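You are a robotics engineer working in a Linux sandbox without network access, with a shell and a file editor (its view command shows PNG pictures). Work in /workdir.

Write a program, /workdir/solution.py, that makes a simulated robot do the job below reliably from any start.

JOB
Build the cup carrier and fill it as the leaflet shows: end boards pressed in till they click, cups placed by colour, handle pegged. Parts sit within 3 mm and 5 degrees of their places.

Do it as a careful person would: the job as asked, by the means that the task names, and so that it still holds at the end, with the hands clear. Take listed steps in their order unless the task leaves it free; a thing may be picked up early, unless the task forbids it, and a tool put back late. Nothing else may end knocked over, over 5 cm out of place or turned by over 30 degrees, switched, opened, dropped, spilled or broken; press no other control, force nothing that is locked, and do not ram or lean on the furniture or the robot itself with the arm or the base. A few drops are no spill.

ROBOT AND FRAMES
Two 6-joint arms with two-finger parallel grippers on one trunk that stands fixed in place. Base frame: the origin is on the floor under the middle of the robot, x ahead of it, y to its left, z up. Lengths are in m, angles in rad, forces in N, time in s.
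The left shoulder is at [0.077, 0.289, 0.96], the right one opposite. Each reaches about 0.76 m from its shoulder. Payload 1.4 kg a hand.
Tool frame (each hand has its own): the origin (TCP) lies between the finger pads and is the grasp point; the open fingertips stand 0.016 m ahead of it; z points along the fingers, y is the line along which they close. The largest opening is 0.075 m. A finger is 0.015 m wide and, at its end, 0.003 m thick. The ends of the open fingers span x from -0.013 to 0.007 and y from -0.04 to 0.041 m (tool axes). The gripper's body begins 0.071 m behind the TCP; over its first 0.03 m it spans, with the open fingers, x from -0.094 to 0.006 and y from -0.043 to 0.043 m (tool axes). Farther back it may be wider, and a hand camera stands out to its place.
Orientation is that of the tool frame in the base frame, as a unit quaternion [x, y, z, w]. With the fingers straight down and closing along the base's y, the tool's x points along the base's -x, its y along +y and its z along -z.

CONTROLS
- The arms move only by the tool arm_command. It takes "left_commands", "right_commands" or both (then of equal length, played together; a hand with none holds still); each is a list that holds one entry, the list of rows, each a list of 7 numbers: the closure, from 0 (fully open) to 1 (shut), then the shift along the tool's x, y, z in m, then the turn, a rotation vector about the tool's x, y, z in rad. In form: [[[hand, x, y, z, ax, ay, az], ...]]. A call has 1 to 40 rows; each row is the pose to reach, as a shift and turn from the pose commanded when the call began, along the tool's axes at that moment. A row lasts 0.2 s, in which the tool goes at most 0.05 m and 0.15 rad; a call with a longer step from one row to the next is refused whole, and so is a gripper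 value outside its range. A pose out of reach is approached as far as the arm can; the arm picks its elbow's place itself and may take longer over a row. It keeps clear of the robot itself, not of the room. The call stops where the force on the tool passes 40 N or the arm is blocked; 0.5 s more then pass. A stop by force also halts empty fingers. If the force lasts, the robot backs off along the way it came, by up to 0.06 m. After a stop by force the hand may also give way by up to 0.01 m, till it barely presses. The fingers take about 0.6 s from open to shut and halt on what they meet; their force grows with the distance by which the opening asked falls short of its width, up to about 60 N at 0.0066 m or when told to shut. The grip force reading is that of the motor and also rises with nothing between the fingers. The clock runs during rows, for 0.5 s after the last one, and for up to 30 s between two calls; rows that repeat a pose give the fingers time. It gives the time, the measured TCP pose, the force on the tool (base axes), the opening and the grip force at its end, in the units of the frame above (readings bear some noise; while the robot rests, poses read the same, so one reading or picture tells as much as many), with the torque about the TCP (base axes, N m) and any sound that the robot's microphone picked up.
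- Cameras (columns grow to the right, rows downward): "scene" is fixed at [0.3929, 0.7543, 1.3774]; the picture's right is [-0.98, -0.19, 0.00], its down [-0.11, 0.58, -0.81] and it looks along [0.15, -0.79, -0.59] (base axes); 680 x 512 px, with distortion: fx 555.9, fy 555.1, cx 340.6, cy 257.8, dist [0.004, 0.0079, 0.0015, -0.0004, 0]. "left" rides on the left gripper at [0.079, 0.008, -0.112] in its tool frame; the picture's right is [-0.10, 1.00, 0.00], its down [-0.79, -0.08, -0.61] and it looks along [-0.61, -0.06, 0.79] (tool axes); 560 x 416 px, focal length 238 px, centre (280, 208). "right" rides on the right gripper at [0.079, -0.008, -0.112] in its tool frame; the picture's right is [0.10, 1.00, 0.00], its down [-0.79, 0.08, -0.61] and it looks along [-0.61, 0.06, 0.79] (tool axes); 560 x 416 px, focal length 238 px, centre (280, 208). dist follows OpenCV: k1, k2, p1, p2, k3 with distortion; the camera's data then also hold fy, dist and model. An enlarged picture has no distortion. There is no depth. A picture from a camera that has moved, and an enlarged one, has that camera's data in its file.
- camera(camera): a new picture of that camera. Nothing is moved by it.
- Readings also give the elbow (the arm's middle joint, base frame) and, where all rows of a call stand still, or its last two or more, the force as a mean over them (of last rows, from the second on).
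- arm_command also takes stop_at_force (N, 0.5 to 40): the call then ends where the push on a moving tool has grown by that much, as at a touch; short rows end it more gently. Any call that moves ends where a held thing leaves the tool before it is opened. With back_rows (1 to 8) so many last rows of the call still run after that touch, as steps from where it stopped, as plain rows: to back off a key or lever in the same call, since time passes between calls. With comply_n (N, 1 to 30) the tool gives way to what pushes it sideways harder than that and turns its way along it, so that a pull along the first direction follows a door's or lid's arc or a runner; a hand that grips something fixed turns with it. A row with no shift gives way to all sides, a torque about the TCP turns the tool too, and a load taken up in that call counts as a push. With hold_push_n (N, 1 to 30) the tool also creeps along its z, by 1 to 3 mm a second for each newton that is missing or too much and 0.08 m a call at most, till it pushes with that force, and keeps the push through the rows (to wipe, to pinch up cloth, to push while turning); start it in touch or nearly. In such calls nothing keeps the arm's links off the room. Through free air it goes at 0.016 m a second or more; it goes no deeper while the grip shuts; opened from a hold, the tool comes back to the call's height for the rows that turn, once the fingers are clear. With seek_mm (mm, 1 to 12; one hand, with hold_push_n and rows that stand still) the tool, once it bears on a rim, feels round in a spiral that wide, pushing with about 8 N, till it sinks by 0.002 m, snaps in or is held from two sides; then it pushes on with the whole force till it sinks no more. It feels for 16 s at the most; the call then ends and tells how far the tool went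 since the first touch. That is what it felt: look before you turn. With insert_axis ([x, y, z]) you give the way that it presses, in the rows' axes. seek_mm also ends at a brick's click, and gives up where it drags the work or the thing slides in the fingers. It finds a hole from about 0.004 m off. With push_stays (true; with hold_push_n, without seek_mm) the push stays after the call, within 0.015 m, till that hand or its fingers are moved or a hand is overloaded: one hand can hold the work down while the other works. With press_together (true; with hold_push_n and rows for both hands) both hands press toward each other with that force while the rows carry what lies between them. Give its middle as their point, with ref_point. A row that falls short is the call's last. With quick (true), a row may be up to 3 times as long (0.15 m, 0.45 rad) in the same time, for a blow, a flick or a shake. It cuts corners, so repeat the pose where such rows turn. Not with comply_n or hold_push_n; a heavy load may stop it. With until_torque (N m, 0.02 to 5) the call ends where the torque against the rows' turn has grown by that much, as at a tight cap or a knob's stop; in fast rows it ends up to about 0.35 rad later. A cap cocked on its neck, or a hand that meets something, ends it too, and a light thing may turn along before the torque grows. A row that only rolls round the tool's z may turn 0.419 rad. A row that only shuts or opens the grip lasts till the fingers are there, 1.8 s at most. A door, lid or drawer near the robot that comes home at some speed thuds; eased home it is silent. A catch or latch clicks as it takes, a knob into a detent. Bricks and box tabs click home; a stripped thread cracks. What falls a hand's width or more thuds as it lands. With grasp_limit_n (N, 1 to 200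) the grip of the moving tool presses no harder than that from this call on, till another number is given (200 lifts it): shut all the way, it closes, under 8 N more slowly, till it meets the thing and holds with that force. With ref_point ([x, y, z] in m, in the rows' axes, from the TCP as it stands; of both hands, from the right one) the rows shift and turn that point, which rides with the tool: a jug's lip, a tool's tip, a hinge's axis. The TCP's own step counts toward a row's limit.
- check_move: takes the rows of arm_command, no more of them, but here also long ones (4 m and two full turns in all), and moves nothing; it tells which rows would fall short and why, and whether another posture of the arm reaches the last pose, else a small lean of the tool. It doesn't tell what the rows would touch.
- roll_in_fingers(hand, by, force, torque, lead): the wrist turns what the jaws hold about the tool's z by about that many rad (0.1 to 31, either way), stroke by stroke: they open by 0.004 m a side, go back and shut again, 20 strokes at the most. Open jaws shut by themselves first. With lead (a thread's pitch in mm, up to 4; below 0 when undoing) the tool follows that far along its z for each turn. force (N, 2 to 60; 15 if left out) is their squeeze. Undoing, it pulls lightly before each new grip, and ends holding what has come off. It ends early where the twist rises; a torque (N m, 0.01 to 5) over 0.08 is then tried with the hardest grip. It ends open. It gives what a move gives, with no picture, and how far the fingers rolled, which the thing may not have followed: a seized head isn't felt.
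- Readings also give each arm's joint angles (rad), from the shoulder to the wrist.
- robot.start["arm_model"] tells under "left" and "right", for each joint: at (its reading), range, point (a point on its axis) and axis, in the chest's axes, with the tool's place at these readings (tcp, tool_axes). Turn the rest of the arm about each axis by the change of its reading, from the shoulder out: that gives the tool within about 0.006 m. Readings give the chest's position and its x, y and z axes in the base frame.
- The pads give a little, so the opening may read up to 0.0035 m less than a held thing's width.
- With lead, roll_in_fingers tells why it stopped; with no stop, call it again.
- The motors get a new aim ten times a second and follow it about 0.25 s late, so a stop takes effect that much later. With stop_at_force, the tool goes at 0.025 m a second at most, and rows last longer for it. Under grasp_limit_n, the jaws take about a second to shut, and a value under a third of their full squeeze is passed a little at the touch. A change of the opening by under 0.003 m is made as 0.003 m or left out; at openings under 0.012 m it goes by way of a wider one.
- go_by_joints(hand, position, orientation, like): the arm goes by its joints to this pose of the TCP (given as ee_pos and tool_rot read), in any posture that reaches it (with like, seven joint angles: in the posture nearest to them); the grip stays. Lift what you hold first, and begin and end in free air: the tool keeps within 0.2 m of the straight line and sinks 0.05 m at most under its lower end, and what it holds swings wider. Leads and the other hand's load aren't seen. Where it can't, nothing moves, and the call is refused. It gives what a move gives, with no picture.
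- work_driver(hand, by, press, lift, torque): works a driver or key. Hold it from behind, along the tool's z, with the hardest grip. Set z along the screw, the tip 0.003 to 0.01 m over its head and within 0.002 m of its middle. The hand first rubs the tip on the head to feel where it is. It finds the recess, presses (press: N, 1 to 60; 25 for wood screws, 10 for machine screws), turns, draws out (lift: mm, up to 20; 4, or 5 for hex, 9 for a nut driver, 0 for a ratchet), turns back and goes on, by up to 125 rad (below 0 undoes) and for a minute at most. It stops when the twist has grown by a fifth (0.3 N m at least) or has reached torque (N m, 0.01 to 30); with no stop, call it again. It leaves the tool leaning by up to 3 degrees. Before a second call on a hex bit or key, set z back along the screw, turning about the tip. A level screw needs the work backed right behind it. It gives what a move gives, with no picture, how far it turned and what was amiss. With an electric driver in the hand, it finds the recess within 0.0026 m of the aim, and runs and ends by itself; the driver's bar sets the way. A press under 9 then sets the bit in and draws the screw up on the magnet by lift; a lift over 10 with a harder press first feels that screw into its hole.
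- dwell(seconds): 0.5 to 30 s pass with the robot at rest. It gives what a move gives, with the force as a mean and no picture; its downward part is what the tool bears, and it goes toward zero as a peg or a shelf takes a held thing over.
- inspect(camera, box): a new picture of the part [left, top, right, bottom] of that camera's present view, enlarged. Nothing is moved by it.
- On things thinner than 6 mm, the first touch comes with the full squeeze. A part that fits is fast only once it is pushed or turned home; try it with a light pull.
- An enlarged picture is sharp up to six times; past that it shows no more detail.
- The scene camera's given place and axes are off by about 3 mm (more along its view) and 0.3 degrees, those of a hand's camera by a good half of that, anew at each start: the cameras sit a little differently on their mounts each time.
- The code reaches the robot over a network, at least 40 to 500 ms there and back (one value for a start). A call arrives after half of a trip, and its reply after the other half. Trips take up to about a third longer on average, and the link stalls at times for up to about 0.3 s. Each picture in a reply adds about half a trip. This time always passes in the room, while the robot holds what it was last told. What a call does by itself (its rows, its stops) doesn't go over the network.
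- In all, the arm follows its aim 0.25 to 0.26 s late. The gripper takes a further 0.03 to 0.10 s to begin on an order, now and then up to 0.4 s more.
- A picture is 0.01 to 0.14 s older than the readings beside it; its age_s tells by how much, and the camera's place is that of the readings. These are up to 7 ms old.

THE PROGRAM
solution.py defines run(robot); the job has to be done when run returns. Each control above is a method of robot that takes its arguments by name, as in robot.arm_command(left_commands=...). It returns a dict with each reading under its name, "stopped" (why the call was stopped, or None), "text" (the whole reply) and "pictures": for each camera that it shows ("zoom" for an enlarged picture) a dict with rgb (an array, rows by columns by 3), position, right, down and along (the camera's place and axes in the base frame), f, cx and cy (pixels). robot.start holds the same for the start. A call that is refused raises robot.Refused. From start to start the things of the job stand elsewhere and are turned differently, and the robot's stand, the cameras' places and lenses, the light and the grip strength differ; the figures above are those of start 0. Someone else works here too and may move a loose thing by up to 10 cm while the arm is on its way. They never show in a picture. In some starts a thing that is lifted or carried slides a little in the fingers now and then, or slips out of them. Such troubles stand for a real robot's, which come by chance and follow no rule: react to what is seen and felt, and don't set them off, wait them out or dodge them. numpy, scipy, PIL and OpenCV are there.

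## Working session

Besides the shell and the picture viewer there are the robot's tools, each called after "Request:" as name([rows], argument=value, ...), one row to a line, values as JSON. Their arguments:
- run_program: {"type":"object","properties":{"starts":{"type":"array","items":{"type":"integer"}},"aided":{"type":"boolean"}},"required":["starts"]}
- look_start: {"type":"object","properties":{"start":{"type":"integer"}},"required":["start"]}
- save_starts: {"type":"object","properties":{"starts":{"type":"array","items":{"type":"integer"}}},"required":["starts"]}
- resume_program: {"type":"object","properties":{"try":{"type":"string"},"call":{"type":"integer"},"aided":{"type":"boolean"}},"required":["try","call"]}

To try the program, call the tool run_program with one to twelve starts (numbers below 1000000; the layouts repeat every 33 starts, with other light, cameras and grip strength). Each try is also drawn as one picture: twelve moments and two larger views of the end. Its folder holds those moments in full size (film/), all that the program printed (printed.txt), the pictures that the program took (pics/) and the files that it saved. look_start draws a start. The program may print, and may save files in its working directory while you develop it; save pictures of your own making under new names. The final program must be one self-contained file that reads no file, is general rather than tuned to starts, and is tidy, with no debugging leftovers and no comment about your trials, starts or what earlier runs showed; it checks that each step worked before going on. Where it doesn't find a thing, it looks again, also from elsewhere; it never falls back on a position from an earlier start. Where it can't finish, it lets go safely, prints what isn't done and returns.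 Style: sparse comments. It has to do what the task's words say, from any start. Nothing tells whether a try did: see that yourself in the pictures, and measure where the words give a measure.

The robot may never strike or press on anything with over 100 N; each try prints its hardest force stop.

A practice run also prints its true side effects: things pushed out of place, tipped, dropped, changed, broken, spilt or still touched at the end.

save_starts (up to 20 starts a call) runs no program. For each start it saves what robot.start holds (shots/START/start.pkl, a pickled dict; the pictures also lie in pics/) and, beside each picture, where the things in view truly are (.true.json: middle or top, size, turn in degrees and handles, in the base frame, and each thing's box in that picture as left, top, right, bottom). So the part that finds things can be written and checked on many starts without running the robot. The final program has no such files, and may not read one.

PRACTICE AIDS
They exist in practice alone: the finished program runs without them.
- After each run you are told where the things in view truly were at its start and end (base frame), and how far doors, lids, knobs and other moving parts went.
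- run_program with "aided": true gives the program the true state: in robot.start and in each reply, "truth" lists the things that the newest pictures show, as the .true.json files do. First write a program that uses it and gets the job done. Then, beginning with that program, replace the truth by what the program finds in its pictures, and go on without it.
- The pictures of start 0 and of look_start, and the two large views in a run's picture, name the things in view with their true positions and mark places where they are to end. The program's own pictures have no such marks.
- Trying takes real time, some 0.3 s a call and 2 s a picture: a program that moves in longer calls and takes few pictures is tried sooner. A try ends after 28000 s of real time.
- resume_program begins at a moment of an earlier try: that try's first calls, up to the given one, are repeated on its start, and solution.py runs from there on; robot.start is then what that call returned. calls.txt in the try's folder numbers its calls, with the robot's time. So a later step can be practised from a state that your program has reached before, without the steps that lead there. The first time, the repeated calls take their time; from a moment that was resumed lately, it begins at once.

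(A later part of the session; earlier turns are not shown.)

```bash
cd /workdir/dev/src; sed -n 1,250p m_job.py
```

```text
# ---------------------------------------------------------------- the job

DETOUR = 8
EASY = 4.5


def unhandiness(places):
    """How badly the carrier stands for the steps to come: it is best near the robot, and crosswise."""
    x, y, askew = places[..., 0, 3], places[..., 1, 3], np.arcsin(np.minimum(abs(places[..., 0, 0]), 1))
    return 40 * np.maximum(x - 0.38, 0) + 20 * abs(y) + 5 * np.maximum(askew - 0.25, 0)


def hooks(bearing, side):
    """Poses, in the bar's axes, of shut fingers behind its end, and how poor a hold each of them has."""
    hull = hull_at(0)
    for heading, lean, roll in itertools.product(range(-45, 46, 15), (10, 20, 30, 37, 43, 48, 53, 57), (0, -50, 50, -70, 70)):
        tool = hanging(0, 0, 0, bearing + heading, lean) @ turn(z=roll * DEG)
        X = apply(tool, hull)
        for bite, behind in ((0.013, 0.015), (0.007, 0.011)):
            tips = X[X[:, 2] < X[:, 2].min() + bite]
            if norm(tips[:, :2], axis=1).max() < 0.05:
                x, y, _ = tips[np.argmin(side * tips[:, 1])]
                yield (shift(-0.103 - x, side * behind - y, 0.008 - bite - X[:, 2].min()) @ tool,
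                       8 * tool[1, 2] ** 2 + abs(roll) / 30 + 400 * (0.013 - bite))


class Job(Handling):
    def __init__(self, robot):
        super().__init__(robot)
        self.steps, self.lost, self.off, self.drags = [], [], {}, 0
        self.troubles, self.mends = Counter(), Counter()

    def begin(self):
        base = Node('base', BASE)
        views = survey(self.hands, base) or survey(self.hands, base)
        if not views:
            raise Failed('the base was not found')
        self.base = loose('base', BASE, base.T)
        stock = Stock(views, self.base)
        self.things, self.stock, self.bounds = stock.things, stock.all, stock.bounds
        self.steps = [stock.plates[:3], stock.plates[3:5], stock.plates[5:], stock.cups, [stock.bar], stock.pegs]
        self.cups, self.bar, self.pegs = stock.cups, stock.bar, stock.pegs

    def host(self, shape):
        return self.bar if shape is PEG else self.base

    def fitted(self, part):
        return part.chain()[-1] is self.base.parent

    def vacant(self, shape):
        taken = [n.world()[:3, 3] for n in self.family(self.base) if n.shape is shape]
        host = self.host(shape)
        frame = host.world() if self.fitted(host) else self.base.world() @ PLACES[BAR][0]
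        return [T for T in frame @ np.array(PLACES[shape]) if all(norm(T[:3, 3] - p) > 0.015 for p in taken)]

    def picks(self, part):
        for hand in self.hands:
            if hand.load is part:
                return {(hand, hand.grasp): Option(part.world(), None, 0)}
        return reach(self.spaces(part), part.shape, [part.world()])

    def puts(self, part):
        return reach(self.spaces(part), part.shape, self.vacant(part.shape), True)

    def prospects(self, places, parts, picks):
        """For each place of the carrier, what it would cost to fill each seat of these parts."""
        to_base, costs = inv(self.base.world()), []
        around = tree_of(*(apply(to_base, n.dots()) for n in self.family(self.base)))
        for shape in dict.fromkeys(part.shape for part in parts):
            keys = [(hand, grasp) for hand in self.hands for grasp in KINDS[shape].grasps if grasp.fitting]
            partners = {key: DETOUR for key in keys if shape in RESTS}
            for part, key in itertools.product(parts, keys):
                if part.shape is shape and key in picks[part]:
                    partners[key] = min(partners.get(key, np.inf), picks[part][key].cost)
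            costs += [outlook(places, shape, to_base @ T, partners, around) for T in self.vacant(shape)]
        return np.minimum(costs, 30)

    def plan_drag(self, parts, picks):
        """A way to slide the carrier to where the parts go in more easily, if that is worth it."""
        carrier, start, next_up = self.family(self.base), self.base.parent.T, parts
        filled, ahead = any(n in carrier for n in self.cups), parts[0].shape in (LONG, CROSS, END)
        if parts[0] in self.cups and not filled:
            parts = parts + [n for n in (self.bar, *self.pegs) if n in self.things]
            picks = {**picks, **{n: self.picks(n) for n in parts if n not in picks}}

        def hindrance():
            return 20 * (not self.puts(parts[0])) + 20 * (not any(map(self.picks, next_up)))

        def rate(places):
            return self.prospects(places, parts, picks).sum(0) + ahead * unhandiness(places)

        costs = self.prospects(start[None], parts, picks)[:, 0]
        now = costs.sum() + hindrance()
        easy = costs.max() < 14 and now < EASY * len(parts) and ahead * unhandiness(start) < 4
        if easy or filled and now < costs.sum() + 1 and costs.max() < 20:
            return None
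        return self.best_drag(rate, hindrance, now + ahead * unhandiness(start) - 2.5 - 0.15 * len(carrier))

    def plan_way(self, part):
        """A way to slide the carrier farther off from a part."""
        def distance(places):
            return norm(places[..., :2, 3] - part.middle()[:2], axis=-1)

        def rate(places):
            return unhandiness(places) + 150 * np.maximum(distance(start) + 0.08 - distance(places), 0)

        start = self.base.parent.T
        beside = norm(apply(inv(start), part.dots())[:, :2] / BASE.hi[:2], np.inf, axis=1).min() > 1.02
        return self.best_drag(rate, lambda: 0, rate(start) - 1) if beside else None

    def best_drag(self, rate, hindrance, limit):
        """The drag that costs least, if under the limit: by `rate` for a place, and `hindrance` once there."""
        carrier, foot = self.family(self.base), self.base.parent
        handles = [n for n in carrier if n.shape is END] or [n for n in carrier if n.shape is LONG]
        start, outline = foot.T, sparse(BASE.dots, 0.012)
        floor = Floor([n for n in self.things if n not in carrier], self.bounds)
        least = min(0.012, floor.room(start[None], outline)[0] - 2 * MM)
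        yaws = yaw_of(start) + np.arange(-105, 106, 15) * DEG
        places = floor.places([[0.32, -0.12], [0.58, 0.13]], 0.02, yaws, outline, 0.014)
        if not handles or not len(places):
            return None
        moves = np.array([twist(inv(start) @ T) for T in places])
        costs = rate(places) + 4 * norm(moves[:, :2], axis=1) + 0.4 * abs(moves[:, 5])
        grips = [(handle, *key, pick) for handle in handles
                 for key, pick in reach(self.spaces(handle), handle.shape, [handle.world()]).items() if key[1].fitting]
        spaces, best = {hand: self.space(hand, carrier, False) for hand in self.hands}, (limit, None)
        for k in np.argsort(costs):
            if costs[k] > best[0] - 0.5:
                break
            stations = np.array([between(start, places[k], s) for s in np.linspace(0, 1, 13)])
            if floor.room(stations, outline).min() < least:
                continue
            ways = []
            for handle, hand, grasp, pick in grips:
                tools = stations @ inv(start) @ pick.part @ grasp.T
                joints, cost = awkwardness(hand, np.vstack([tools, [shift(z=HOVER) @ tools[-1]]]))
                ways.append((costs[k] + 0.3 * (cost + pick.cost + grasp.cost), joints,
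                             (handle, hand, grasp, pick, stations)))
            for cost, joints, plan in sorted(ways, key=first):
                if cost < best[0] and spaces[plan[1]].passes(joints[::3], hull_at(plan[2].width), 0.012):
                    foot.T = places[k]
                    best = min(best, (cost + hindrance(), plan), key=first)
                    foot.T = start
                    break
        spy('drag', round(limit, 1), round(best[0], 1), best[1] and (tw(start), tw(best[1][-1][-1]), best[1][0].name, best[1][1].name))  #DBG
        return best[1]

    def plan_relay(self, part, picks, puts, shunned=None):
        """A spot on the table to which one grasp can bring the part and from which another can put it in."""
        if part.shape not in RESTS or not picks or not puts:
            return np.inf, None, None, None, None
        rest = RESTS[part.shape][0][0]
        yaws = np.arange(0, max(RESTS[part.shape][0][2], 1), 20) * DEG
        floor = Floor([n for n in self.things if n is not part], self.bounds)
        places = floor.places([[0.22, -0.52], [0.62, 0.53]], 0.03, yaws, sparse(apply(rest, part.shape.dots), 0.015), 0.025)
        costs = sum(outlook(places, part.shape, rest, {key: o.cost for key, o in ends.items()}) for ends in (picks, puts))
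        costs = costs + 3 * norm(places[:, :2, 3] - part.middle()[:2], axis=1)
        if shunned:
            costs[tree_of(shunned.dots()).query(places[:, :3, 3])[0] < 0.17] = np.inf
        spaces, best, tried = self.spaces(part), (np.inf, None, None, None, None), []
        for k in np.argsort(costs):
            if costs[k] > best[0] - 1 or costs[k] == np.inf or len(tried) > 40:
                break
            if all(norm(places[k] - T) > 0.05 for T in tried):
                tried.append(places[k])
                there = reach(spaces, part.shape, [places[k] @ rest], only={*picks, *puts})
                cost, *plan = pair(picks, there)
                best = min(best, (cost + pair(there, puts)[0], *plan), key=first)
        return best

    def plan_handover(self, giver):
        """A pose in which to hold a part out, and the grasp with which the other hand takes it there."""
        part, taker, puts = giver.load, self.other(giver), self.puts(giver.load)
        kind, hold = KINDS[part.shape], inv(part.world()) @ giver.tool.T
        random, backs = np.random.default_rng(self.troubles.total()), np.array([shift(z=-k * 0.04) for k in range(3)])
        poses = np.tile(np.eye(4), (30000, 1, 1))
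        poses[:, :3, :3] = Rotation.from_quat(random.normal(size=(len(poses), 4))).as_matrix()
        poses[:, :3, 3] = random.uniform([0.3, -0.1, 0.88], [0.52, 0.1, 1.05], (len(poses), 3))
        poses = poses @ pose(-part.shape.centre)
        giving, costs = awkwardness(giver, poses[:, None] @ hold @ backs[:2])
        poses, giving, costs = (a[np.argsort(costs)[:2500]] for a in (poses, giving, costs))
        fingers, plans = tree_of(apply(hold, hull_at(giver.grasp.wide))), []
        for grasp, spin in itertools.product(kind.grasps + kind.odd_grasps[2::16], kind.turns[::len(kind.turns) // 8 or 1]):
            gap = min(nearest(fingers, apply(spin @ grasp.T @ back, hull_at(grasp.wide))) for back in backs[:2])
            if gap > 0.014:
                taking, total = awkwardness(taker, poses[:, None] @ spin @ grasp.T @ backs)
                total += costs + grasp.cost + tightness(gap - 0.008)
                total += puts[taker, grasp].cost if (taker, grasp) in puts else 2 * DETOUR + 3 * (not grasp.fitting)
                plans += [(total[k], giving[k], grasp, spin, taking[k]) for k in np.argsort(total)[:25]]
        near, clear = self.space(taker, [part], False), self.space(giver, shy=False)
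        for cost, joints, grasp, spin, taking in sorted(plans, key=first)[:1500]:
            hull, load = hull_at(grasp.wide), np.vstack([hull_at(giver.grasp.wide), apply(inv(hold), part.shape.dots)])
            near.other, near.shyness = tree_of(*(n.dots() for n in giver.ghost(joints[0]))), 0
            if (cost < np.inf and near.apart(taking[-1], hull) > 0.029 and clear.gap(joints[0], load) > 0.025
                    and min(near.gap(q, hull) for q in taking) > 0.013):
                spy('handover', round(cost, 1), tw(grasp.T), joints[0], taking[0])  #DBG
                return joints[0], grasp, spin, taking[-1]
        return None

    def plan_rake(self, bar):
        """A stroke of shut fingers that swings one end of a far bar toward the robot."""
        if bar is not self.bar or bar in self.fallen:
            return None
        floor, outline = Floor([n for n in self.things if n is not bar], self.bounds), sparse(BAR.dots, 0.01)
        spaces, hull, best = self.spaces(bar), hull_at(0), (np.inf, None)
        for space, T, angle in itertools.product(spaces, alike(BAR, [bar.world()]), (15, 28, 42)):
            hand = space.hand
            shoulder = apply(inv(T), hand.limbs[0].T[:3, 3])
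            side = -np.sign(shoulder[1])
            swings = [T @ shift(x=0.05) @ turn(z=side * a * DEG) @ shift(x=-0.05) for a in np.linspace(0, angle, 5)]
            if floor.room(np.array(swings[1:]), outline).min() < 0.006:
                continue
            after = min([12] + [o.cost + key[1].cost for key, o in reach(spaces, BAR, swings[-1:]).items()])
            after += 25 * norm(apply(swings[-1], [-0.1, 0, 0]) - hand.limbs[0].T[:3, 3])
            for tool, cost in hooks(math.atan2(-shoulder[1], -0.1 - shoulder[0]) / DEG, side):
                tools = [pose((S @ tool)[:3, 3], (T @ tool)[:3, :3]) for S in swings]
                away = shift(*(side * 0.012 * swings[-1][:3, 1])) @ tools[-1]
                joints, strain = awkwardness(hand, np.array([shift(z=HOVER) @ tools[0], *tools, away, shift(z=HOVER) @ away]))
                if cost + strain + after < best[0] and min(space.gap(q, hull, 0) for q in joints) > 0.008:
                    best = cost + strain + after, (hand, joints, swings[-1])
        spy('rake', round(best[0], 1), best[1] and (tw(bar.world()), tw(best[1][2]), best[1][0].name, best[1][1][1]))  #DBG
        return best[1]

    def shift_carrier(self, plan):
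        self.drags += 1
        self.drag(*plan)
        if any(map(self.fitted, self.cups)):
            self.touch_up()

    def put(self, hand, option, seat):
        self.make_room(hand, option.joints)
        fit_in(self, hand.load, hand, hand.grasp, seat)
        self.drags = 0

    def set_right(self, part):
        """Goes back to a part that seems not to be home in its seat; tells whether it had to be touched."""
        seat = part.parent
        goal = seat.parent.world() @ seat.seat
        options = reach(self.spaces(part), part.shape, [goal], True)
        if not options:
            return False
        hand, grasp = min(options, key=lambda k: k[1].cost + options[k].cost + 20 * (part.shape is PEG and slanting(k[1])))
        relabel(part, part.world() @ inv(goal) @ options[hand, grasp].part)
        self.make_room(hand, options[hand, grasp].joints)
        hand.open(grasp.narrow)
        return fit_in(self, part, hand, grasp, seat)

    def review(self):
        """Looks at the whole carrier with both hands, and notes how far each part is off its place."""
        carrier = self.family(self.base)
```

```bash
cd /workdir/dev/src; sed -n 251,480p m_job.py
```

```text
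        tops = np.vstack([apply(n.world(), n.shape.dots[n.shape.facing[:, 2] > 0.9][::15])
                          for n in carrier if n.shape.hue != 'wood'])
        hands = [hand for hand in self.hands if self.watch(hand, tops, [self.other(hand).q])] or self.hands
        self.look([(hand, np.vstack([corners(n) for n in carrier])) for hand in hands], self.base)
        self.off = {n: norm(misfit(n), axis=1).max() for n in carrier[1:]}
        spy('review', [(n.name, round(d / MM, 1)) for n, d in self.off.items()])  #DBG

    def mend(self, parts):
        """Sets right the first of the parts that a closer look finds off its place; tells whether there was one."""
        for part in parts:
            part = self.pegs[0] if part is self.bar and self.fitted(self.pegs[0]) else part
            self.mends[part] += 1
            if self.mends[part] <= 4 and self.set_right(part):
                return True
        return False

    def touch_up(self):
        self.review()
        while self.mend([n for n in self.off if self.off[n] > KINDS[n.shape].leeway + 0.2 * MM]):
            self.review()

    def count(self, trouble):
        """How often a trouble has come since the last part went in."""
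        key = trouble, sum(map(len, self.left()))
        self.troubles[key] += 1
        if self.troubles[key] > 6:
            raise Failed(f'{trouble}, time and again')
        return self.troubles[key]

    def renew_hold(self, hand, anyhow=True):
        """Gets another grasp on a held part, by way of the table or of the other hand."""
        part = hand.load
        goes = self.count(f'the {part.name} is held amiss')
        *_, option = self.plan_relay(part, self.picks(part), self.puts(part))
        if option:
            self.set_down(hand, option)
        elif goes != 4 and (plan := self.plan_handover(hand)):
            self.hand_over(hand, *plan)
        elif anyhow:
            self.put_aside(hand)
            raise Upset(f'the {part.name} had to be put aside', part)

    def salvage(self, parts):
        """Takes a part in any way at all, where no grasp leads on to its seat."""
        for which, part in itertools.product(range(3), parts):
            kind = KINDS[part.shape]
            grasps = (kind.grasps, kind.close_grasps, kind.odd_grasps)[which]
            if picks := reach(self.spaces(*[part][:which < 2]), part.shape, [part.world()], grasps=grasps):
                (hand, grasp), pick = min(picks.items(), key=lambda p: p[0][1].cost + p[1].cost)
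                spy('SALVAGE', part.name, which, hand.name, tw(grasp.T), pick.gap, pick.cost)  #DBG
                return self.take(part, hand, grasp, pick)
        raise Failed(f'the {parts[0].name} is out of reach')

    def blocker(self, part):
        """A peg, or else the carrier, that has to make way before a part can be taken or raked."""
        things, pegs = self.things, [n for n in self.pegs if n in self.things and not self.fitted(n) and n is not part]
        try:
            for node in sorted(pegs, key=lambda n: norm(n.middle() - part.middle())) + [self.base]:
                self.things = [n for n in self.things if n not in self.family(node)]
                if self.picks(part) or self.plan_rake(part):
                    return node
            return None
        finally:
            self.things = things

    def clear_way(self, part):
        """Moves what keeps the hands from a part; tells whether there was such a thing."""
        node = self.blocker(part)
        if node is self.base and self.drags < 3 and (plan := self.plan_way(part)):
            self.shift_carrier(plan)
            return True
        if node in self.pegs:
            self.count('a peg lies in the way')
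            _, hand, grasp, pick, put = self.plan_relay(node, self.picks(node), self.puts(node), part)
            if hand:
                self.take(node, hand, grasp, pick)
                self.set_down(hand, put)
                return True
        return False

    def fetch(self, picks):
        """Where the parts lie badly, the bar is raked nearer, the way is cleared, or one is taken anyhow."""
        part = next(iter(picks))
        if plan := self.plan_rake(part):
            self.count('the bar lies too far off')
            self.rake(part, *plan)
        elif picks[part] or not self.clear_way(part):
            self.salvage(list(picks))

    def choose(self, picks, puts):
        """The part to go on with, the plan for it, and whether that leads straight to its seat."""
        plans = {part: pair(picks[part], puts[part]) for part in picks}
        part = min(plans, key=lambda p: plans[p][0] + 5 * (p.shape.hue == 'white'))
        best = part, plans[part], True
        for p in picks if plans[part][0] > 11 else ():
            relay = self.plan_relay(p, picks[p], puts[p])
            if relay[0] + 1 < best[1][0]:
                best = p, relay, False
        return best

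    def advance(self, parts):
        """Does the next thing that brings one of these parts nearer to its seat."""
        held = [hand.load for hand in self.hands if hand.load]
        if not any(part in self.things for part in parts):
            self.find_again(parts[0])
        parts = [part for part in parts if part in self.things]
        urgent = held or [part for part in parts if part in self.fallen]
        picks = {part: self.picks(part) for part in urgent or parts}
        if not any(picks.values()):
            return self.fetch(picks)
        if not urgent and self.drags < 4 and (plan := self.plan_drag(parts, picks)):
            return self.shift_carrier(plan)
        puts = {part: self.puts(part) for part in picks}
        part, (cost, hand, grasp, pick, put), direct = self.choose(picks, puts)
        if hand is None or part not in parts:
            if held:
                return self.renew_hold(next(iter(picks[part]))[0])
            if not puts[part] and not urgent:
                raise Failed(f'the place of the {part.name} is out of reach')
            return self.fetch(picks)
        spy('PLAN', part.name, hand.name, direct, round(cost, 1), tw(grasp.T), pick.gap, put.gap, put.joints[0])  #DBG
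        host = self.host(part.shape)
        seat = seated(inv(host.world()) @ put.part, host, KINDS[part.shape].play)
        if not held:
            self.take(part, hand, grasp, pick)
        if direct:
            self.put(hand, put, seat)
            if part in self.cups and all(map(self.fitted, self.cups)):
                self.touch_up()
        else:
            self.set_down(hand, put)

    def recover(self, upset):
        """Notes what is lost; where the same trouble keeps coming, the hands make a fresh start."""
        goes = self.count(str(upset))
        if upset.lost and goes >= upset.patience:
            self.lost.append(upset.lost)
        for hand in self.hands:
            if hand.load in self.lost:
                self.empty(hand)
            elif goes > 1 and not hand.load:
                self.park(hand)
        for hand in self.hands:
            if hand.load and goes in (2, 4) and not self.lost and not isinstance(upset, Slid):
                self.renew_hold(hand, goes > 2)

    def left(self):
        return [[part for part in step if not self.fitted(part)] for step in self.steps]

    def proceed(self):
        """Does one more thing; tells whether that was the last."""
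        while self.lost:
            self.find_again(self.lost[0])
            self.lost = [n for n in self.lost if n is not self.lost[0]]
        proud = [n for n in self.family(self.base)[1:] if -(misfit(n) @ KINDS[n.shape].way).mean() > 2.5 * MM]
        if not any(hand.load for hand in self.hands) and self.mend(proud):
            return False
        if parts := next(filter(None, self.left()), None):
            self.advance(parts)
        else:
            self.touch_up()
        return not parts

    def work(self):
        upset = None
        for _ in range(90):
            checkpoint(self)  #DBG
            try:
                if upset:
                    upset, last = None, upset
                    self.recover(last)
                if self.proceed():
                    return
            except Upset as trouble:
                print(trouble)
                spy('UPSET', trouble)  #DBG
                upset = trouble
        raise Failed('it takes too many goes')

    def put_aside(self, hand):
        """Lowers what a hand still holds onto a free spot of the table, and lets go."""
        floor = Floor([n for n in self.things if n is not hand.load], self.bounds)
        X = hand.load.dots() - hand.tool.T[:3, 3]
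        outline = sparse(X, 0.015)
        places = floor.places([[0.25, -0.5], [0.6, 0.5]], 0.03, [0], outline, 0.03).reshape(-1, 4, 4)
        tools = np.array([pose(T[:3, 3] - EZ * X[:, 2].min(), hand.tool.T[:3, :3]) for T in places]).reshape(-1, 4, 4)
        joints, cost = awkwardness(hand, np.stack([tools, shift(z=HOVER) @ tools], 1))
        cost -= 80 * np.minimum(floor.room(places, outline), 0.08)
        for k in np.argsort(cost)[:min(10, np.isfinite(cost).sum())]:
            if self.space(hand).gap(joints[k, 0], hull_at(OPEN)) > 0.01:
                self.travel(hand, joints[k, 1])
                hand.slide(tools[k], 0.2)
                break
        self.empty(hand)

    def finish(self, reviewed):
        """Leaves the hands empty and clear, and says what isn't done."""
        for hand, tidy in itertools.product(self.hands, (self.put_aside, self.empty, self.park)):
            try:
                if hand.load or tidy == self.park:
                    tidy(hand)
            except (Failed, hand.robot.Refused) as trouble:
                print(trouble)
        missing = [part for parts in self.left() for part in parts]
        faults = {'not put in': [part.name for part in missing] if self.steps else ['everything'],
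                  'not clicked in': [n.name for n in self.things if n.shape is END and n not in (*self.home, *missing)],
                  'off its place': [f'{part.name} by {d / MM:.1f} mm' for part, d in self.off.items() if d > 3 * MM]}
        for fault, names in faults.items():
            if names:
                print(f'{fault}:', ', '.join(names))
        if not any(faults.values()):
            print('the carrier is built, filled and pegged' if reviewed else 'the last check is not done')

    def empty(self, hand):
        part = hand.load
        part.parent, part.T = Node('foot', T=part.world(), play=LOOSE), np.eye(4)
        self.let_go(hand, min(OPEN, hand.grasp.width + 0.02))


def run(robot):
    job = Job(robot)
    try:
        job.begin()
        job.work()
    except (Failed, robot.Refused) as trouble:
        print('giving up:', trouble)
        job.finish(False)
    else:
        job.finish(True)
```

```bash
cd /workdir/dev/src; cat e_find.py g_survey.py h_stock.py
```

```text
# ---------------------------------------------------------------- finding things on the table

CELL = 2 * MM
ANYWHERE = np.array([[0.1, -0.76], [1.0, 0.76]])
LOOSE, STRAY = spread(3, 0, 0, 2), spread(3, 3, 2, 2)


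def lattice(bounds):
    return np.stack(np.meshgrid(*(np.arange(lo, hi, CELL) for lo, hi in bounds.T), indexing='ij'), -1)


def overhead(views, hue, spots, z, known):
    """A map of the level z: 1 where the views show the hue, -1 where they show another, 0 where unseen."""
    total, weight = np.zeros((2,) + spots.shape[:2], np.float32)
    for view in views:
        T = inv(view.eye.world())
        P = (spots @ T[:3, :2].T + (T[:3, 2] * z + T[:3, 3])).astype(np.float32)
        uv = view.pixels(P).astype(np.float32)
        free = 1 - view.cover(known).astype(np.float32)
        score = (2 * hue_score(view.tone(0.7), hue) - 1) * free
        w = (P[..., 2] > 0.05) * (0.4 / norm(P, axis=-1)) ** 3
        total += w * cv2.remap(score.astype(np.float32), uv, None, cv2.INTER_LINEAR)
        weight += w * cv2.remap(free, uv, None, cv2.INTER_LINEAR)
    return total / (weight + 0.02)


def table_bounds(views):
    spots = lattice(ANYWHERE)
    cloth = ndimage.binary_opening(overhead(views, 'cloth', spots, TABLE, []) > 0.3, np.ones((7, 7)))
    labels, count = ndimage.label(cloth)
    if not count:
        raise Failed('the table is not in sight')
    sizes = np.bincount(labels.ravel())[1:]
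    return np.percentile(spots[np.isin(labels, 1 + np.flatnonzero(sizes > 0.3 * sizes.max()))], [0.2, 99.8], axis=0)


def footprint(root, nodes):
    quads = np.vstack([apply(inv(root.world()) @ n.world(), n.shape.quads) for n in nodes])[..., 1::-1] / CELL
    half = int(norm(quads, axis=-1).max()) + 7
    inner = np.zeros((2 * half + 1,) * 2, np.uint8)
    for quad in np.round((quads + half) * 16).astype(np.int32):
        cv2.fillConvexPoly(inner, quad, 1, shift=4)
    inner = ndimage.binary_fill_holes(inner)
    away = ndimage.distance_transform_edt(~inner)
    ring = (away > 1) & (away < 5.5)
    return (inner / inner.sum() - 0.7 * ring / ring.sum()).astype(np.float32), half


def likely_places(views, root, nodes, known, bounds, level, period):
    """Poses on the table at which the nodes' footprint stands out, best first."""
    template, half = footprint(root, nodes)
    spots = lattice(bounds + [[-half * CELL], [half * CELL]])
    hue = nodes[0].shape.hue
    seen = overhead(views, hue, spots, TABLE + level,
                    [n for n in known if n.shape.hue == hue or corners(n)[:, 2].max() > TABLE + level])
    best, yaws = np.full((2,) + seen.shape, -1, np.float32)
    for yaw in np.arange(0, period + 1e-6, min(2.5 / half, 0.26)):
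        M = cv2.getRotationMatrix2D((half, half), yaw / DEG, 1)
        score = cv2.filter2D(seen, -1, cv2.warpAffine(template, M, template.shape))
        yaws[score > best] = yaw
        best = np.maximum(best, score)
    best[((spots < bounds[0]) | (spots > bounds[1])).any(-1)] = -1
    while best.max() > 0.35:
        k = np.unravel_index(best.argmax(), best.shape)
        yield flat(*spots[k], yaws[k])
        best[norm(spots - spots[k], axis=-1) < 0.014] = -1


def evidence(views, nodes, hiders, fit):
    """From 0 to 1: how well edges and hues bear the nodes out; blur takes some of the hue from a small thing."""
    areas, hues = np.transpose([v.shows(n, hiders) for v in views for n in nodes])
    share, count = fit.support(nodes)
    gain = 1.2 + 7 / math.sqrt(areas.max() + 50)
    return share * min(1, gain * hues.sum() / (areas.sum() + 1e-6)) * count / (count + 2)


def weigh(views, root, nodes, known, play):
    """Fits nodes that ride on `root` to the views that show them best, and tells the evidence for them."""
    hiders = known + nodes
    chosen = sorted(views, key=lambda v: -v.shows(nodes[len(nodes) // 2], hiders)[0])[:4]
    eyes = {v.eye: v.eye.T for v in chosen if len(chosen) > 1}
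    fit = Fit(chosen, nodes, hiders, {root: play, **dict.fromkeys(eyes, spread(1.5, 1.5, 0.4, 0.4))})
    worth = evidence(chosen, nodes, hiders, fit)
    settle(eyes)
    taken = any(n.shape is k.shape and norm(n.middle() - k.middle()) < 0.9 * min(n.shape.hi - n.shape.lo)
                for n in nodes for k in known)
    return 0.0 if taken else worth


def search(views, root, nodes, known, bounds, level, period, play=spread(8, 0, 0, 5), count=5):
    """Puts `root` where the views show its nodes best, and tells the evidence for that."""
    best = 0.0, root.T
    for place in itertools.islice(likely_places(views, root, nodes, known, bounds, level, period), count):
        for yaw in (0, math.pi)[:1 + (period > math.pi)]:
            root.T = place @ turn(z=yaw)
            best = max(best, (weigh(views, root, nodes, known, play), root.T), key=first)
    root.T = best[1]
    return best[0]


class Traces:
    """The patches of a hue and the edges in a view that the known things don't account for."""

    def __init__(self, view, hue, known, bounds):
        self.view, self.from_world = view, inv(view.eye.world())
        P = apply(self.from_world, np.vstack([n.dots() for n in known]))
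        P = P[view.inside(view.pixels(P)) & (P[:, 2] > 0.02)]
        depth, fresh = np.ones((2, *view.rgb.shape[:2]), np.float32)
        np.minimum.at(depth, tuple(np.round(view.pixels(P)).astype(int).T[::-1]), P[:, 2])
        depth = cv2.erode(depth, np.ones((5, 5))) * (1 - view.cover([]))
        for line in (Outline(view, n, known, 2) for n in known):
            fresh[tuple(np.round(line.locate()).astype(int).T[::-1])] = 0
        down, right = np.gradient(view.tone(0.7), axis=(0, 1))
        edges = ((right + 1j * down) ** 2).mean(2)
        strength, own = abs(edges) ** 0.5, hue_score(view.tone(0.7), hue)
        spots = view.on_level(np.indices(view.size).T, TABLE)[..., :2]
        plain = ((spots > bounds[0] + 0.006) & (spots < bounds[1] - 0.006)).all(-1)
        plain = plain * (1 - view.cover([n for n in known if n.shape is LEAFLET]))
        edges *= (ramp(strength - ndimage.gaussian_filter(strength, 2.5), 0.002, 0.025) / (abs(edges) + 1e-9)
                  * cv2.erode(fresh, np.ones((4, 4))) * own.clip(0.3) * plain)
        area = own * (1 + plain * (1 - view.cover([n for n in known if n.shape.hue == hue]))) - 1
        self.depth, self.maps = depth, np.dstack([area, edges.real, edges.imag])

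    def blur(self, sigma):
        maps = cv2.GaussianBlur(self.maps.astype(np.float32), (0, 0), sigma) * np.float32([1, sigma + 1, sigma + 1])
        self.blurred = np.dstack([maps, self.depth])

    def score(self, poses, marks):
        """How much of the traces a part would account for at each pose; marks are (point, two normals, way)."""
        T = (self.from_world @ poses).astype(np.float32)
        P, n1, n2, way = (np.einsum('pij,kj->pki', T[:, :3, :3], m, optimize=True) for m in marks)
        P += T[:, None, :3, 3]
        uv, z = self.view.pixels(P), np.maximum(P[..., 2], 0.1)
        area, cos, sin, depth = np.moveaxis(sample(self.blurred, uv), -1, 0)
        front = np.maximum(-np.minimum((n1 * P).sum(-1), (n2 * P).sum(-1)), 0)
        u, v = np.moveaxis(way[..., :2] - way[..., 2:] * P[..., :2] / z[..., None], -1, 0)
        along = (cos * (v * v - u * u) - 2 * sin * u * v) / (np.hypot(u, v) + 1e-9)
        worth = np.where(marks[3].any(1), (front > 0) * along, area * front / z) / z
        return (worth * (self.view.inside(uv) & (z < depth + 0.01))).sum(1)


def marks_on(shape, random, count=120):
    """Sample points on the faces and on the sharp edges of a shape, weighted by what they stand for."""
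    k = random.choice(len(shape.dots), count)
    faces = shape.dots[k], *[shape.facing[k] * len(shape.dots) * (3.5 * MM) ** 2 / count] * 2, 0 * shape.dots[k]
    length = norm(shape.b - shape.a, axis=1) * shape.sharp
    k = random.choice(len(length), count, p=length / length.sum())
    way = (shape.b - shape.a)[k]
    edges = (shape.a[k] + way * random.random((count, 1)), shape.n1[k], shape.n2[k],
             unit(way) * length.sum() * EDGE_WORTH / count)
    return np.concatenate([faces, edges], 1).astype(np.float32)


EDGE_WORTH = 5 * MM


def jolted(poses, centre, shifts, turns):
    moves = np.tile(np.eye(4), (len(poses), 1, 1))
    moves[:, :3, :3] = Rotation.from_rotvec(turns).as_matrix()
    moves[:, :3, 3] = centre + shifts - moves[:, :3, :3] @ centre
    return poses @ moves


def fallen_poses(views, part, known, bounds, count=8000):
    """Poses in which a part may have come to rest, best first: many guesses, each of which climbs by itself."""
    shape, random = part.shape, np.random.default_rng(len(views))
    traces, marks = [Traces(view, shape.hue, known, bounds) for view in views], marks_on(shape, random)
    X = np.vstack([n.dots() for n in known if n.shape is not LEAFLET])
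    tops = np.full((300, 400), TABLE)
    np.maximum.at(tops, tuple(((X[:, :2] - ANYWHERE[0]) / 0.004).astype(int).clip(0, [299, 399]).T), X[:, 2])

    def judge(poses):
        X = np.einsum('pij,kj->pki', poses[:, :3, :3], marks[0], optimize=True) + poses[:, None, :3, 3]
        cells = ((X[..., :2] - ANYWHERE[0]) / 0.004).astype(int).clip(0, [299, 399])
        drop = np.minimum(X[..., 2].min(1) - TABLE, np.maximum((X[..., 2] - tops[cells[..., 0], cells[..., 1]]).min(1), 0))
        poses[:, 2, 3] -= drop
        return sum(t.score(poses, marks) for t in traces)

    poses = np.tile(part.world(), (count, 1, 1))
    level = Rotation.from_euler('yxz', np.c_[random.integers(4, size=(count, 2)) * math.pi / 2, random.uniform(0, 7, count)])
    poses[::2, :3, :3] = level.as_matrix()[::2]
    poses[:, :3, 3] = part.middle() - poses[:, :3, :3] @ shape.centre
    wildness = random.random((count, 1)) ** 2
    poses[:, :3, 3] += random.normal(size=(count, 3)) * (0.1 * wildness + 0.01 * EZ)
    poses = jolted(poses, shape.centre, 0, random.normal(size=(count, 3)) * wildness * random.random((count, 1)))
    for sigma, keep, rounds in ((4, 800, 16), (2.5, 250, 40), (1.3, 80, 80)):
        for t in traces:
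            t.blur(sigma)
        worth = judge(poses)
        poses, worth = poses[np.argsort(-worth)[:keep]], -np.sort(-worth)[:keep]
        for _ in range(rounds):
            d = random.normal(size=(keep, 6)) * (random.random((keep, 6)) < 0.4) * sigma * 7 ** random.random((keep, 1)) * MM
            turns = d[:, 3:] / (shape.radius ** 2 - ((shape.hi - shape.lo) / 2) ** 2) ** 0.5
            turns[:, 0] += math.pi / 2 * random.integers(4, size=keep) * (random.random(keep) < 0.1)
            trial = jolted(poses, shape.centre, d[:, :3], turns)
            gain = judge(trial) - worth
            poses[gain > 0], worth = trial[gain > 0], worth + np.maximum(gain, 0)
    spy('fallen', (-np.sort(-worth)[:50:5] * 1e3).round(1))  #DBG
    while worth.max() > 0:
        best = poses[worth.argmax()]
        yield best
        worth[norm(apply(inv(best), poses[:, :3, :3] @ shape.centre + poses[:, :3, 3]) - shape.centre, axis=1) < 0.005] = 0


def comb(views, part, known, bounds):
    """Looks for a part that may lie anyhow near where it was; tells the evidence for the pose that it gives it."""
    best, foot, centre = (0.0, part.world()), part.parent, part.shape.centre
    candidates = list(itertools.islice(fallen_poses([v for v in views if v.zoom == 1], part, known, bounds), 4))
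    part.T, foot.play = np.eye(4), STRAY
    for T, roll in itertools.product(candidates, range(0, 360, 90 if part.shape is BAR else 180)):
        foot.T = T @ pose(centre) @ turn(x=roll * DEG) @ pose(-centre)
        best = max(best, (weigh(views, foot, [part], known, 2 * STRAY), foot.T), key=first)
    foot.T = best[1]
    up = foot.T[2, :3]
    if abs(up).max() > 0.996 and part.shape.hue == 'wood' and corners(part)[:, 2].min() < TABLE + 4 * MM:
        part.T = pose(r=foot.T[:3, :3]) @ pose(r=np.cross(np.round(up), up))
        part.T[2, 3] = -corners(part, part.T)[:, 2].min()
        foot.T, foot.play = flat(*foot.T[:2, 3], 0), LOOSE
    return best[0]
# ---------------------------------------------------------------- the first look round

SURVEY = [(0.35, 0.10, 1.01, -10, 6, 0), (0.44, 0.12, 1.04, -15, 28, 0), (0.46, 0.30, 1.04, 0, 28, 0),
          (0.36, 0.34, 1.01, 5, 0, 0), (0.42, 0.24, 0.98, -90, 12, 0), (0.40, 0.12, 1.0, 60, 0, -20),
          (0.33, 0.36, 1.0, -50, 35, 0)]
PARKED = (0.28, 0.48, 1.0, 0, 0, 0)


def stance(hand, numbers):
    return hanging(*np.multiply(numbers, [1, hand.side, 1, hand.side, 1, hand.side]))


def calibrate(hands, base, sightings):
    """Fits the arms' errors and the base's place to sightings (hand, joints, camera pose from the base, doubt)."""
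    start = base.T
    weights = [np.linalg.cholesky(inv(0.3 * doubt + np.diag(spread(0.4, 0.4, 0.07, 0.07) ** 2))).T
               for *_, doubt in sightings]

    def misses(x):
        for hand, errors in zip(hands, x[3:].reshape(2, -1)):
            hand.set_errors(errors)
        base.T = start @ flat(*x[:3] * 0.03, 0)
        return np.r_[np.concatenate([keep * W @ twist(inv(base.T @ seen) @ hand.pose_at(q) @ hand.eye.T)
                                     for (hand, q, seen, _), W, keep in zip(sightings, weights, kept)]), x]

    kept, x = np.ones(len(sightings)), np.zeros(3 + 2 * len(ERRORS))
    while True:
        x = least_squares(misses, x, method='lm', ftol=1e-3).x
        errors = norm(misses(x)[:-len(x)].reshape(-1, 6), axis=1)
        spy('calibration', errors.round(1), round(x @ x))  #DBG
        if errors.max() < 6:
            return kept.sum(), x @ x
        kept[errors.argmax()] = 0


def sighting(hand, q, view, base):
    fit = Fit([view], [base], [base], {view.eye: spread(15, 15, 2, 2)})
    if evidence([view], [base], [base], fit) > 0.65 and fit.support([base])[1] > 40:
        return [(hand, q, inv(base.T) @ view.eye.T, fit.covariance)]
    return []


def survey(hands, base):
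    """Takes pictures all over the table, and learns from the base in them how each arm is off."""
    shots, sightings = [], []
    for hand in hands:
        hand.slack = np.eye(4)
        hand.jump(stance(hand, PARKED))
    for hand in hands:
        for numbers in SURVEY:
            hand.jump(stance(hand, numbers))
            shots.append((hand, hand.q, hand.view().freeze()))
        hand.jump(stance(hand, PARKED))
    for hand in hands:
        for _, q, view in (shot for shot in shots if shot[0] is hand):
            found = Node('base', BASE)
            if search([view], found, [found], [], ANYWHERE * [0.8, 0.45], 0.014, math.pi, spread(15, 15, 4, 5), 3) > 0.75:
                if not sightings:
                    base.T = flat(*found.T[:2, 3], yaw_of(found.T))
                found.T = found.T @ turn(z=0 if found.T[:, 0] @ base.T[:, 0] > 0 else math.pi)
                sightings += sighting(hand, q, view, found)
            if sum(s[0] is hand for s in sightings) > 1:
                break
    for final in (False, False, True):
        if len({s[0] for s in sightings}) < 2:
            return None
        kept, strain = calibrate(hands, base, sightings)
        for hand, q, view in shots:
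            view.eye.T = hand.pose_at(q) @ hand.eye.T
        if not final:
            sightings = [s for shot in shots for s in sighting(*shot, base)]
    for hand in hands:
        hand.refresh()
    fair = kept >= max(7, len(sightings) - 2) and strain < 90 and min(
        sum(s[0] is hand for s in sightings) for hand in hands) > 2
    return [view for *_, view in shots] if fair else None
# ---------------------------------------------------------------- what is on the table

SEEN = 0.45
IN_RACK = np.array([2 * MM, 0.5 * MM, 0, 1.5 * DEG, 0, 0.4 * DEG])

# The ways in which a thing may rest: its pose over its foot, the level that shows best (mm), its period in yaw.
RESTS = {BASE: [(shift(), 14, 180)], BAR: [(shift(z=8 * MM), 12, 180)], STAND: [(shift(), 29, 180)],
         PEG: [(shift(z=6.8 * MM) @ turn(y=math.pi / 2), 7, 360), (shift(z=30 * MM), 48, 0)],
         CROSS: [(shift(), 30, 180)], **{shape: [(shift(), 66, 0)] for shape in CUPS.values()}}


def loose(name, shape, T=None):
    return Node(name, shape, RESTS.get(shape, [[None]])[0][0], Node('foot', T=T, play=LOOSE))


def seated(T, parent, play):
    node = Node('seat', T=T, parent=parent, play=play)
    node.seat = T
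    return node


def hunt(views, node, known, bounds):
    """Looks for a loose thing; tells the evidence for the place that it gives it."""
    found = []
    for node.T, level, period in RESTS[node.shape]:
        worth = search(views, node.parent, [node], known, bounds, level * MM, period * DEG, spread(8, 0, 0, 8))
        found.append((worth, node.T, node.parent.T))
    worth, node.T, node.parent.T = max(found, key=first)
    return worth


def find_leaflet(views, leaflet, known, bounds):
    best = 0, None
    spots = lattice(bounds)
    white = overhead(views, 'white', spots, TABLE + 5 * MM, known)
    cloth = np.maximum(overhead(views, 'cloth', spots, TABLE, known), 0)
    for yaw in np.arange(-40, 41, 1.5):
        strip = np.zeros((231, 231), np.float32)
        strip[116:126, 10:221] = 1 / 2110
        strip = cv2.warpAffine(strip, cv2.getRotationMatrix2D((115, 115), yaw, 1), strip.shape)
        score = cv2.filter2D(white, -1, strip) + cv2.filter2D(cloth, -1, strip[::-1, ::-1].copy())
        k = np.unravel_index(score.argmax(), score.shape)
        best = max(best, (score[k], flat(*spots[k], yaw * DEG)), key=first)
    if best[0] > 0:
        leaflet.parent.T = best[1]
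        Fit(views, [leaflet], known, {leaflet.parent: spread(10, 0, 0, 3)})
    return best[0]


class Stock:
    """The things of the job, as the survey's pictures show them."""

    def __init__(self, views, base):
        self.bounds, self.base = table_bounds(views), base
        self.rack = loose('rack', RACK)
        names = ['long slat'] * 3 + ['cross slat'] * 2 + ['end board'] * 2
        self.plates = [Node(name, shape, parent=seated(shift(0, (k - 3) * 36 * MM, 6 * MM), self.rack.parent, IN_RACK))
                       for k, (name, shape) in enumerate(zip(names, [LONG] * 3 + [CROSS] * 2 + [END] * 2))]
        self.cups = [loose(hue + ' cup', CUPS[hue]) for hue in ('green', 'blue', 'white') for _ in range(2)]
        self.bar, self.stand = loose('handle bar', BAR), loose('peg block', STAND)
        self.leaflet, self.pegs = loose('leaflet', LEAFLET), [loose('peg', PEG) for _ in range(2)]
        self.things, self.all = [base], [base]
        self.enter(search(views, self.rack.parent, self.plates, self.things, self.bounds, 0.04, 2 * math.pi),
                   self.rack, *self.plates)
        self.enter(find_leaflet(views, self.leaflet, self.things, self.bounds), self.leaflet)
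        for node in [*self.cups, self.bar, self.stand, *self.pegs]:
            self.enter(hunt(views, node, self.things, self.bounds), node)

    def enter(self, worth, *nodes):
        spy(nodes[0].name, round(worth, 2), nodes[0].middle())  #DBG
        self.all += nodes
        self.things += nodes if worth > SEEN else ()
```

```bash
cd /workdir/dev; cat t83.py; cat off2.py | head -80; cat spy.py | head -120; cat live.py
```

```text
from off2 import *
import dbg
J,_=undump(sys.argv[1]);J.__class__=Dry;J.out='';t=time.time()
for h in J.hands: h.robot=None
try: J.work()
except Failed as e: J.out+=' FAILED '+str(e)
print(J.out,f'({time.time()-t:.0f}s)')
from off import *
VERB=len(sys.argv)>2
if not VERB: spy=lambda *a:None;import dbg;dbg.spy=spy
class Dry(Job):
    def go(s,hand,q):
        s.make_room(hand,[q]);p=s.way_to(hand,q)
        if p is None: s.park(s.other(hand));p=s.way_to(hand,q)
        if p is None: s.out+='(noway)'
        hand.q=hand.goal=q;hand.refresh()
    def park(s,h): h.q=h.goal=backward(h.side,stance(h,PARKED))[0];h.refresh()
    def take(s,part,hand,grasp,pick):
        hand.width=grasp.wide;s.go(hand,pick.joints[-1]);s.c=pick.cost+grasp.cost;part.T=inv(part.parent.world())@hand.tool.T@inv(grasp.T);s.hold(part,hand,grasp);hand.width=grasp.width
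    def touch_up(s): return {}
    def put(s,hand,o,seat):
        s.go(hand,o.joints[-1]);p=hand.load;host=s.host(p.shape);p.parent=seat;s.drags=0;p.T=np.eye(4);hand.load=None
        s.out+=f' {p.name}{hand.name[0]}{s.c+o.cost:.0f}'
    def set_down(s,hand,o):
        s.go(hand,o.joints[-1]);p=hand.load;rest=RESTS[p.shape][0][0]
        p.parent=Node('foot',T=flat(*o.part[:2,3],yaw_of(o.part) if p.shape is not PEG else math.atan2(*o.part[1::-1,2])),play=LOOSE);p.T=rest;hand.load=None
        s.out+=f' ~{p.name}{hand.name[0]}{s.c+o.cost:.0f}'
    def drag(s,handle,hand,grasp,pick,st):
        s.go(hand,pick.joints[-1]);hand.q=hand.joints_for(shift(z=HOVER)@st[-1]@inv(st[0])@pick.part@grasp.T)[0];hand.refresh()
        s.base.parent.T=st[-1];s.out+=f' [{st[-1][0,3]:.2f},{st[-1][1,3]:.2f},{wrap(yaw_of(st[-1])/DEG-90,180)+90:.0f}]'
    def hand_over(s,giver,joints,grasp,spin,start):
        part,taker=giver.load,s.other(giver);s.park(taker);s.go(giver,joints);taker.width=grasp.wide
        if s.way_to(taker,start) is None: s.out+='(noway-taker)'
        taker.q=taker.goal=taker.joints_for(part.world()@spin@grasp.T)[0];taker.refresh();part.T=part.T@spin;s.hold(part,taker,grasp);taker.width=grasp.width
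        giver.load=None;giver.width=giver.grasp.wide;giver.q=giver.joints_for(giver.tool.T@shift(z=-HOVER))[0];giver.refresh()
        if s.way_to(giver,backward(giver.side,stance(giver,PARKED))[0]) is None: s.out+='(noway-giver)'
        s.park(giver);s.out+=' HANDOVER'
    def rake(s,bar,hand,joints,T):
        s.go(hand,joints[0]);hand.q=joints[-1];hand.refresh();bar.parent.T=T@inv(bar.T);s.out+=' RAKE'+hand.name[0]
def dry(n):
    H,S=world(n);J=Dry.__new__(Dry);J.hands=H;J.things=S.things;J.base=S.base;J.bar=S.bar
    E=pickle.load(open('env.pkl','rb'))[n];J.bounds=E['bounds'];J.things.append(loose('leaflet',LEAFLET,E['leaflet']))
    if E['stand'] is not None: J.things.append(loose('stand',STAND,E['stand']))
    if os.path.exists(f'st{n}.pkl'):
        for p,T in zip(S.pegs,[T for k,T in pickle.load(open(f'st{n}.pkl','rb'))['T'] if k=='peg']): p.T=RESTS[PEG][int(T[2,2]>.5)][0];p.parent.T=T@inv(p.T)
    J.home,J.fallen,J.lost=set(),set(),[];J.cups,J.pegs,J.off,J.drags,J.troubles,J.mends=S.cups,S.pegs,{},0,Counter(),Counter();J.steps=[S.plates[:3],S.plates[3:5],S.plates[5:],S.cups,[S.bar],S.pegs];B=S.base.world()
    J.out=f'{n:2d} [{B[0,3]:.2f},{B[1,3]:.2f},{wrap(yaw_of(B)/DEG-90,180)+90:.0f}]';t=time.time()
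    try: J.work()
    except Failed as e: J.out+=' FAILED '+str(e)
    print(J.out,f'({time.time()-t:.0f}s)',flush=True);return J
if __name__=='__main__':
    for n in eval(sys.argv[1]): dry(n)
import os,time,pickle,io
def spy(*a): print('  .',*a,flush=True)
def spy_reply(hand,reply): pass
def spy_look(*a): pass
def spy_fit(*a): pass
def checkpoint(*a): pass
def tw(T): d=twist(T); return np.round(np.r_[d[:3]*1e3,d[3:]/DEG],1)
def _named():
    G=globals();N={k:v for k,v in G.items() if isinstance(v,Shape) or (isinstance(v,type) and k in('Node','View','Hand','Job','Stock','Cell','Grasp','Option'))}
    for k in('FINGERS','LIMBS'): N.update({f'{k}{i}':s for i,s in enumerate(G[k])})
    N.update({f'g{j}_{i}':g for j,k in enumerate(KINDS.values()) for i,g in enumerate(k.grasps)})
    N.update({f'o{j}_{i}':g for j,k in enumerate(KINDS.values()) for i,g in enumerate(k.close_grasps+k.odd_grasps)})
    N.update({'cup'+k:s for k,s in CUPS.items()});return N
def dump(obj,f):
    ids={id(v):k for k,v in _named().items()}
    class P(pickle.Pickler):
        def persistent_id(s,o): return 'robot' if hasattr(type(o),'is_robot') and not isinstance(o,type) else ids.get(id(o))
    with open(f,'wb') as o: P(o).dump(obj)
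def undump(f,robot=None):
    N=_named();N['robot']=robot
    class U(pickle.Unpickler):
        def persistent_load(s,k): return N[k]
    return U(open(f,'rb')).load()
def draw(view,nodes,hiders,sc=2,fit=None,gain=.7):
    im=cv2.resize((255*(view.rgb/255.)**gain).astype(np.uint8),None,fx=sc,fy=sc,interpolation=cv2.INTER_CUBIC)
    for o in ([o for o in fit.lines if o.view is view] if fit else [Outline(view,n,hiders,7) for n in nodes]):
        if not len(o.X):continue
        uv=o.locate()
        if not fit:o.aim()
        for i,(u,a,s) in enumerate(zip(uv,o.along,o.span)):
            col=(0,255,255) if not fit else (0,255,0) if o.hold[i]>.4 else (255,0,255)
            p,q=[tuple(np.round(((u+k*a*s*.15+.5)*sc-.5)*16).astype(int)) for k in (-1,1)]
            cv2.line(im,p,q,col,1,cv2.LINE_AA,4)
    return im
def spy_move(*a): pass
def spy_views(*a): pass
np.set_printoptions(legacy='1.25',precision=4,suppress=True,linewidth=200)
class Proxy:
    is_robot=True;truth=[]
    def __init__(s,r): s.r,s.start,s.Refused,s.n,s.t=r,r.start,r.Refused,0,0
    def __getattr__(s,k):
        def f(**a):
            s.n+=1;out=getattr(s.r,k)(**a);s.t=out.get('time_s',s.t);s.truth=(s.truth+[out['truth']])[-2:] if 'truth' in out and k in('camera','inspect') else s.truth;return out
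        return f
def spy(*a):
    with open('log.txt','a') as f: print(f'{PX.n} {PX.t:.0f}s',*a,file=f)
def spy_reply(hand,reply):
    t=[l for l in reply['text'].splitlines() if not l.startswith(('left_','right_','time_s','chest','left joints','right joints'))]
    if t: spy('   reply',hand.name,' | '.join(t)[:260])
def spy_look(job,views,*a):
    for v in views: v.tones={}
    dump((job,views,*a),f'look{PX.n:04d}.pkl')
def spy_fit(job,views,fit,subject):
    with open('truth.pkl','ab') as f: pickle.dump(dict(n=PX.n,truth=PX.truth[-len(views):],subject=job.things.index(subject),held=[job.things.index(h.load) for h in job.hands if h.load],est=[(n.name,n.world(),n.middle(),n.chain()[-1] is job.base.parent) for n in job.things]),f)
    ims=[draw(v,None,None,1,fit) for v in views];h=max(i.shape[0] for i in ims)
    cv2.imwrite(f'look{PX.n:04d}.jpg',np.hstack([np.pad(i,((0,h-i.shape[0]),(0,0),(0,0))) for i in ims])[...,::-1])
def checkpoint(job): spy('checkpoint');dump((job,PX.n),f'ck{PX.n:04d}.pkl')
def spy_move(h,before,drag,pace,free):
    with open('moves.pkl','ab') as f: pickle.dump(dict(n=PX.n,side=h.side,q0=before,q=h.q,goal=h.goal,drag=drag,sag=h.sag.copy(),push=h.push,pace=pace,free=free,load=h.load and h.load.name,force=h.force),f)
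_run=run
def run(robot):
    global PX
    PX=Proxy(robot);t=time.time()
    try:
        if RESUME:
            job,PX.n=undump(RESUME,PX);Job.__init__=lambda s,r:s.__dict__.update(job.__dict__);Job.begin=lambda s:None;_run(PX)
        else: _run(PX)
    except Exception as e:
        import traceback;spy(traceback.format_exc());print('EXC',repr(e))
    spy('end',round(time.time()-t),round(time.process_time()))
def spy_views(views,family,known):
    cv2.imwrite(f'look{PX.n:04d}.jpg',draw(views[-1],family,family+known,1)[...,::-1])
    for v in views: v.tones={}
    dump((views,family,known),f'find{PX.n:04d}.pkl')
```

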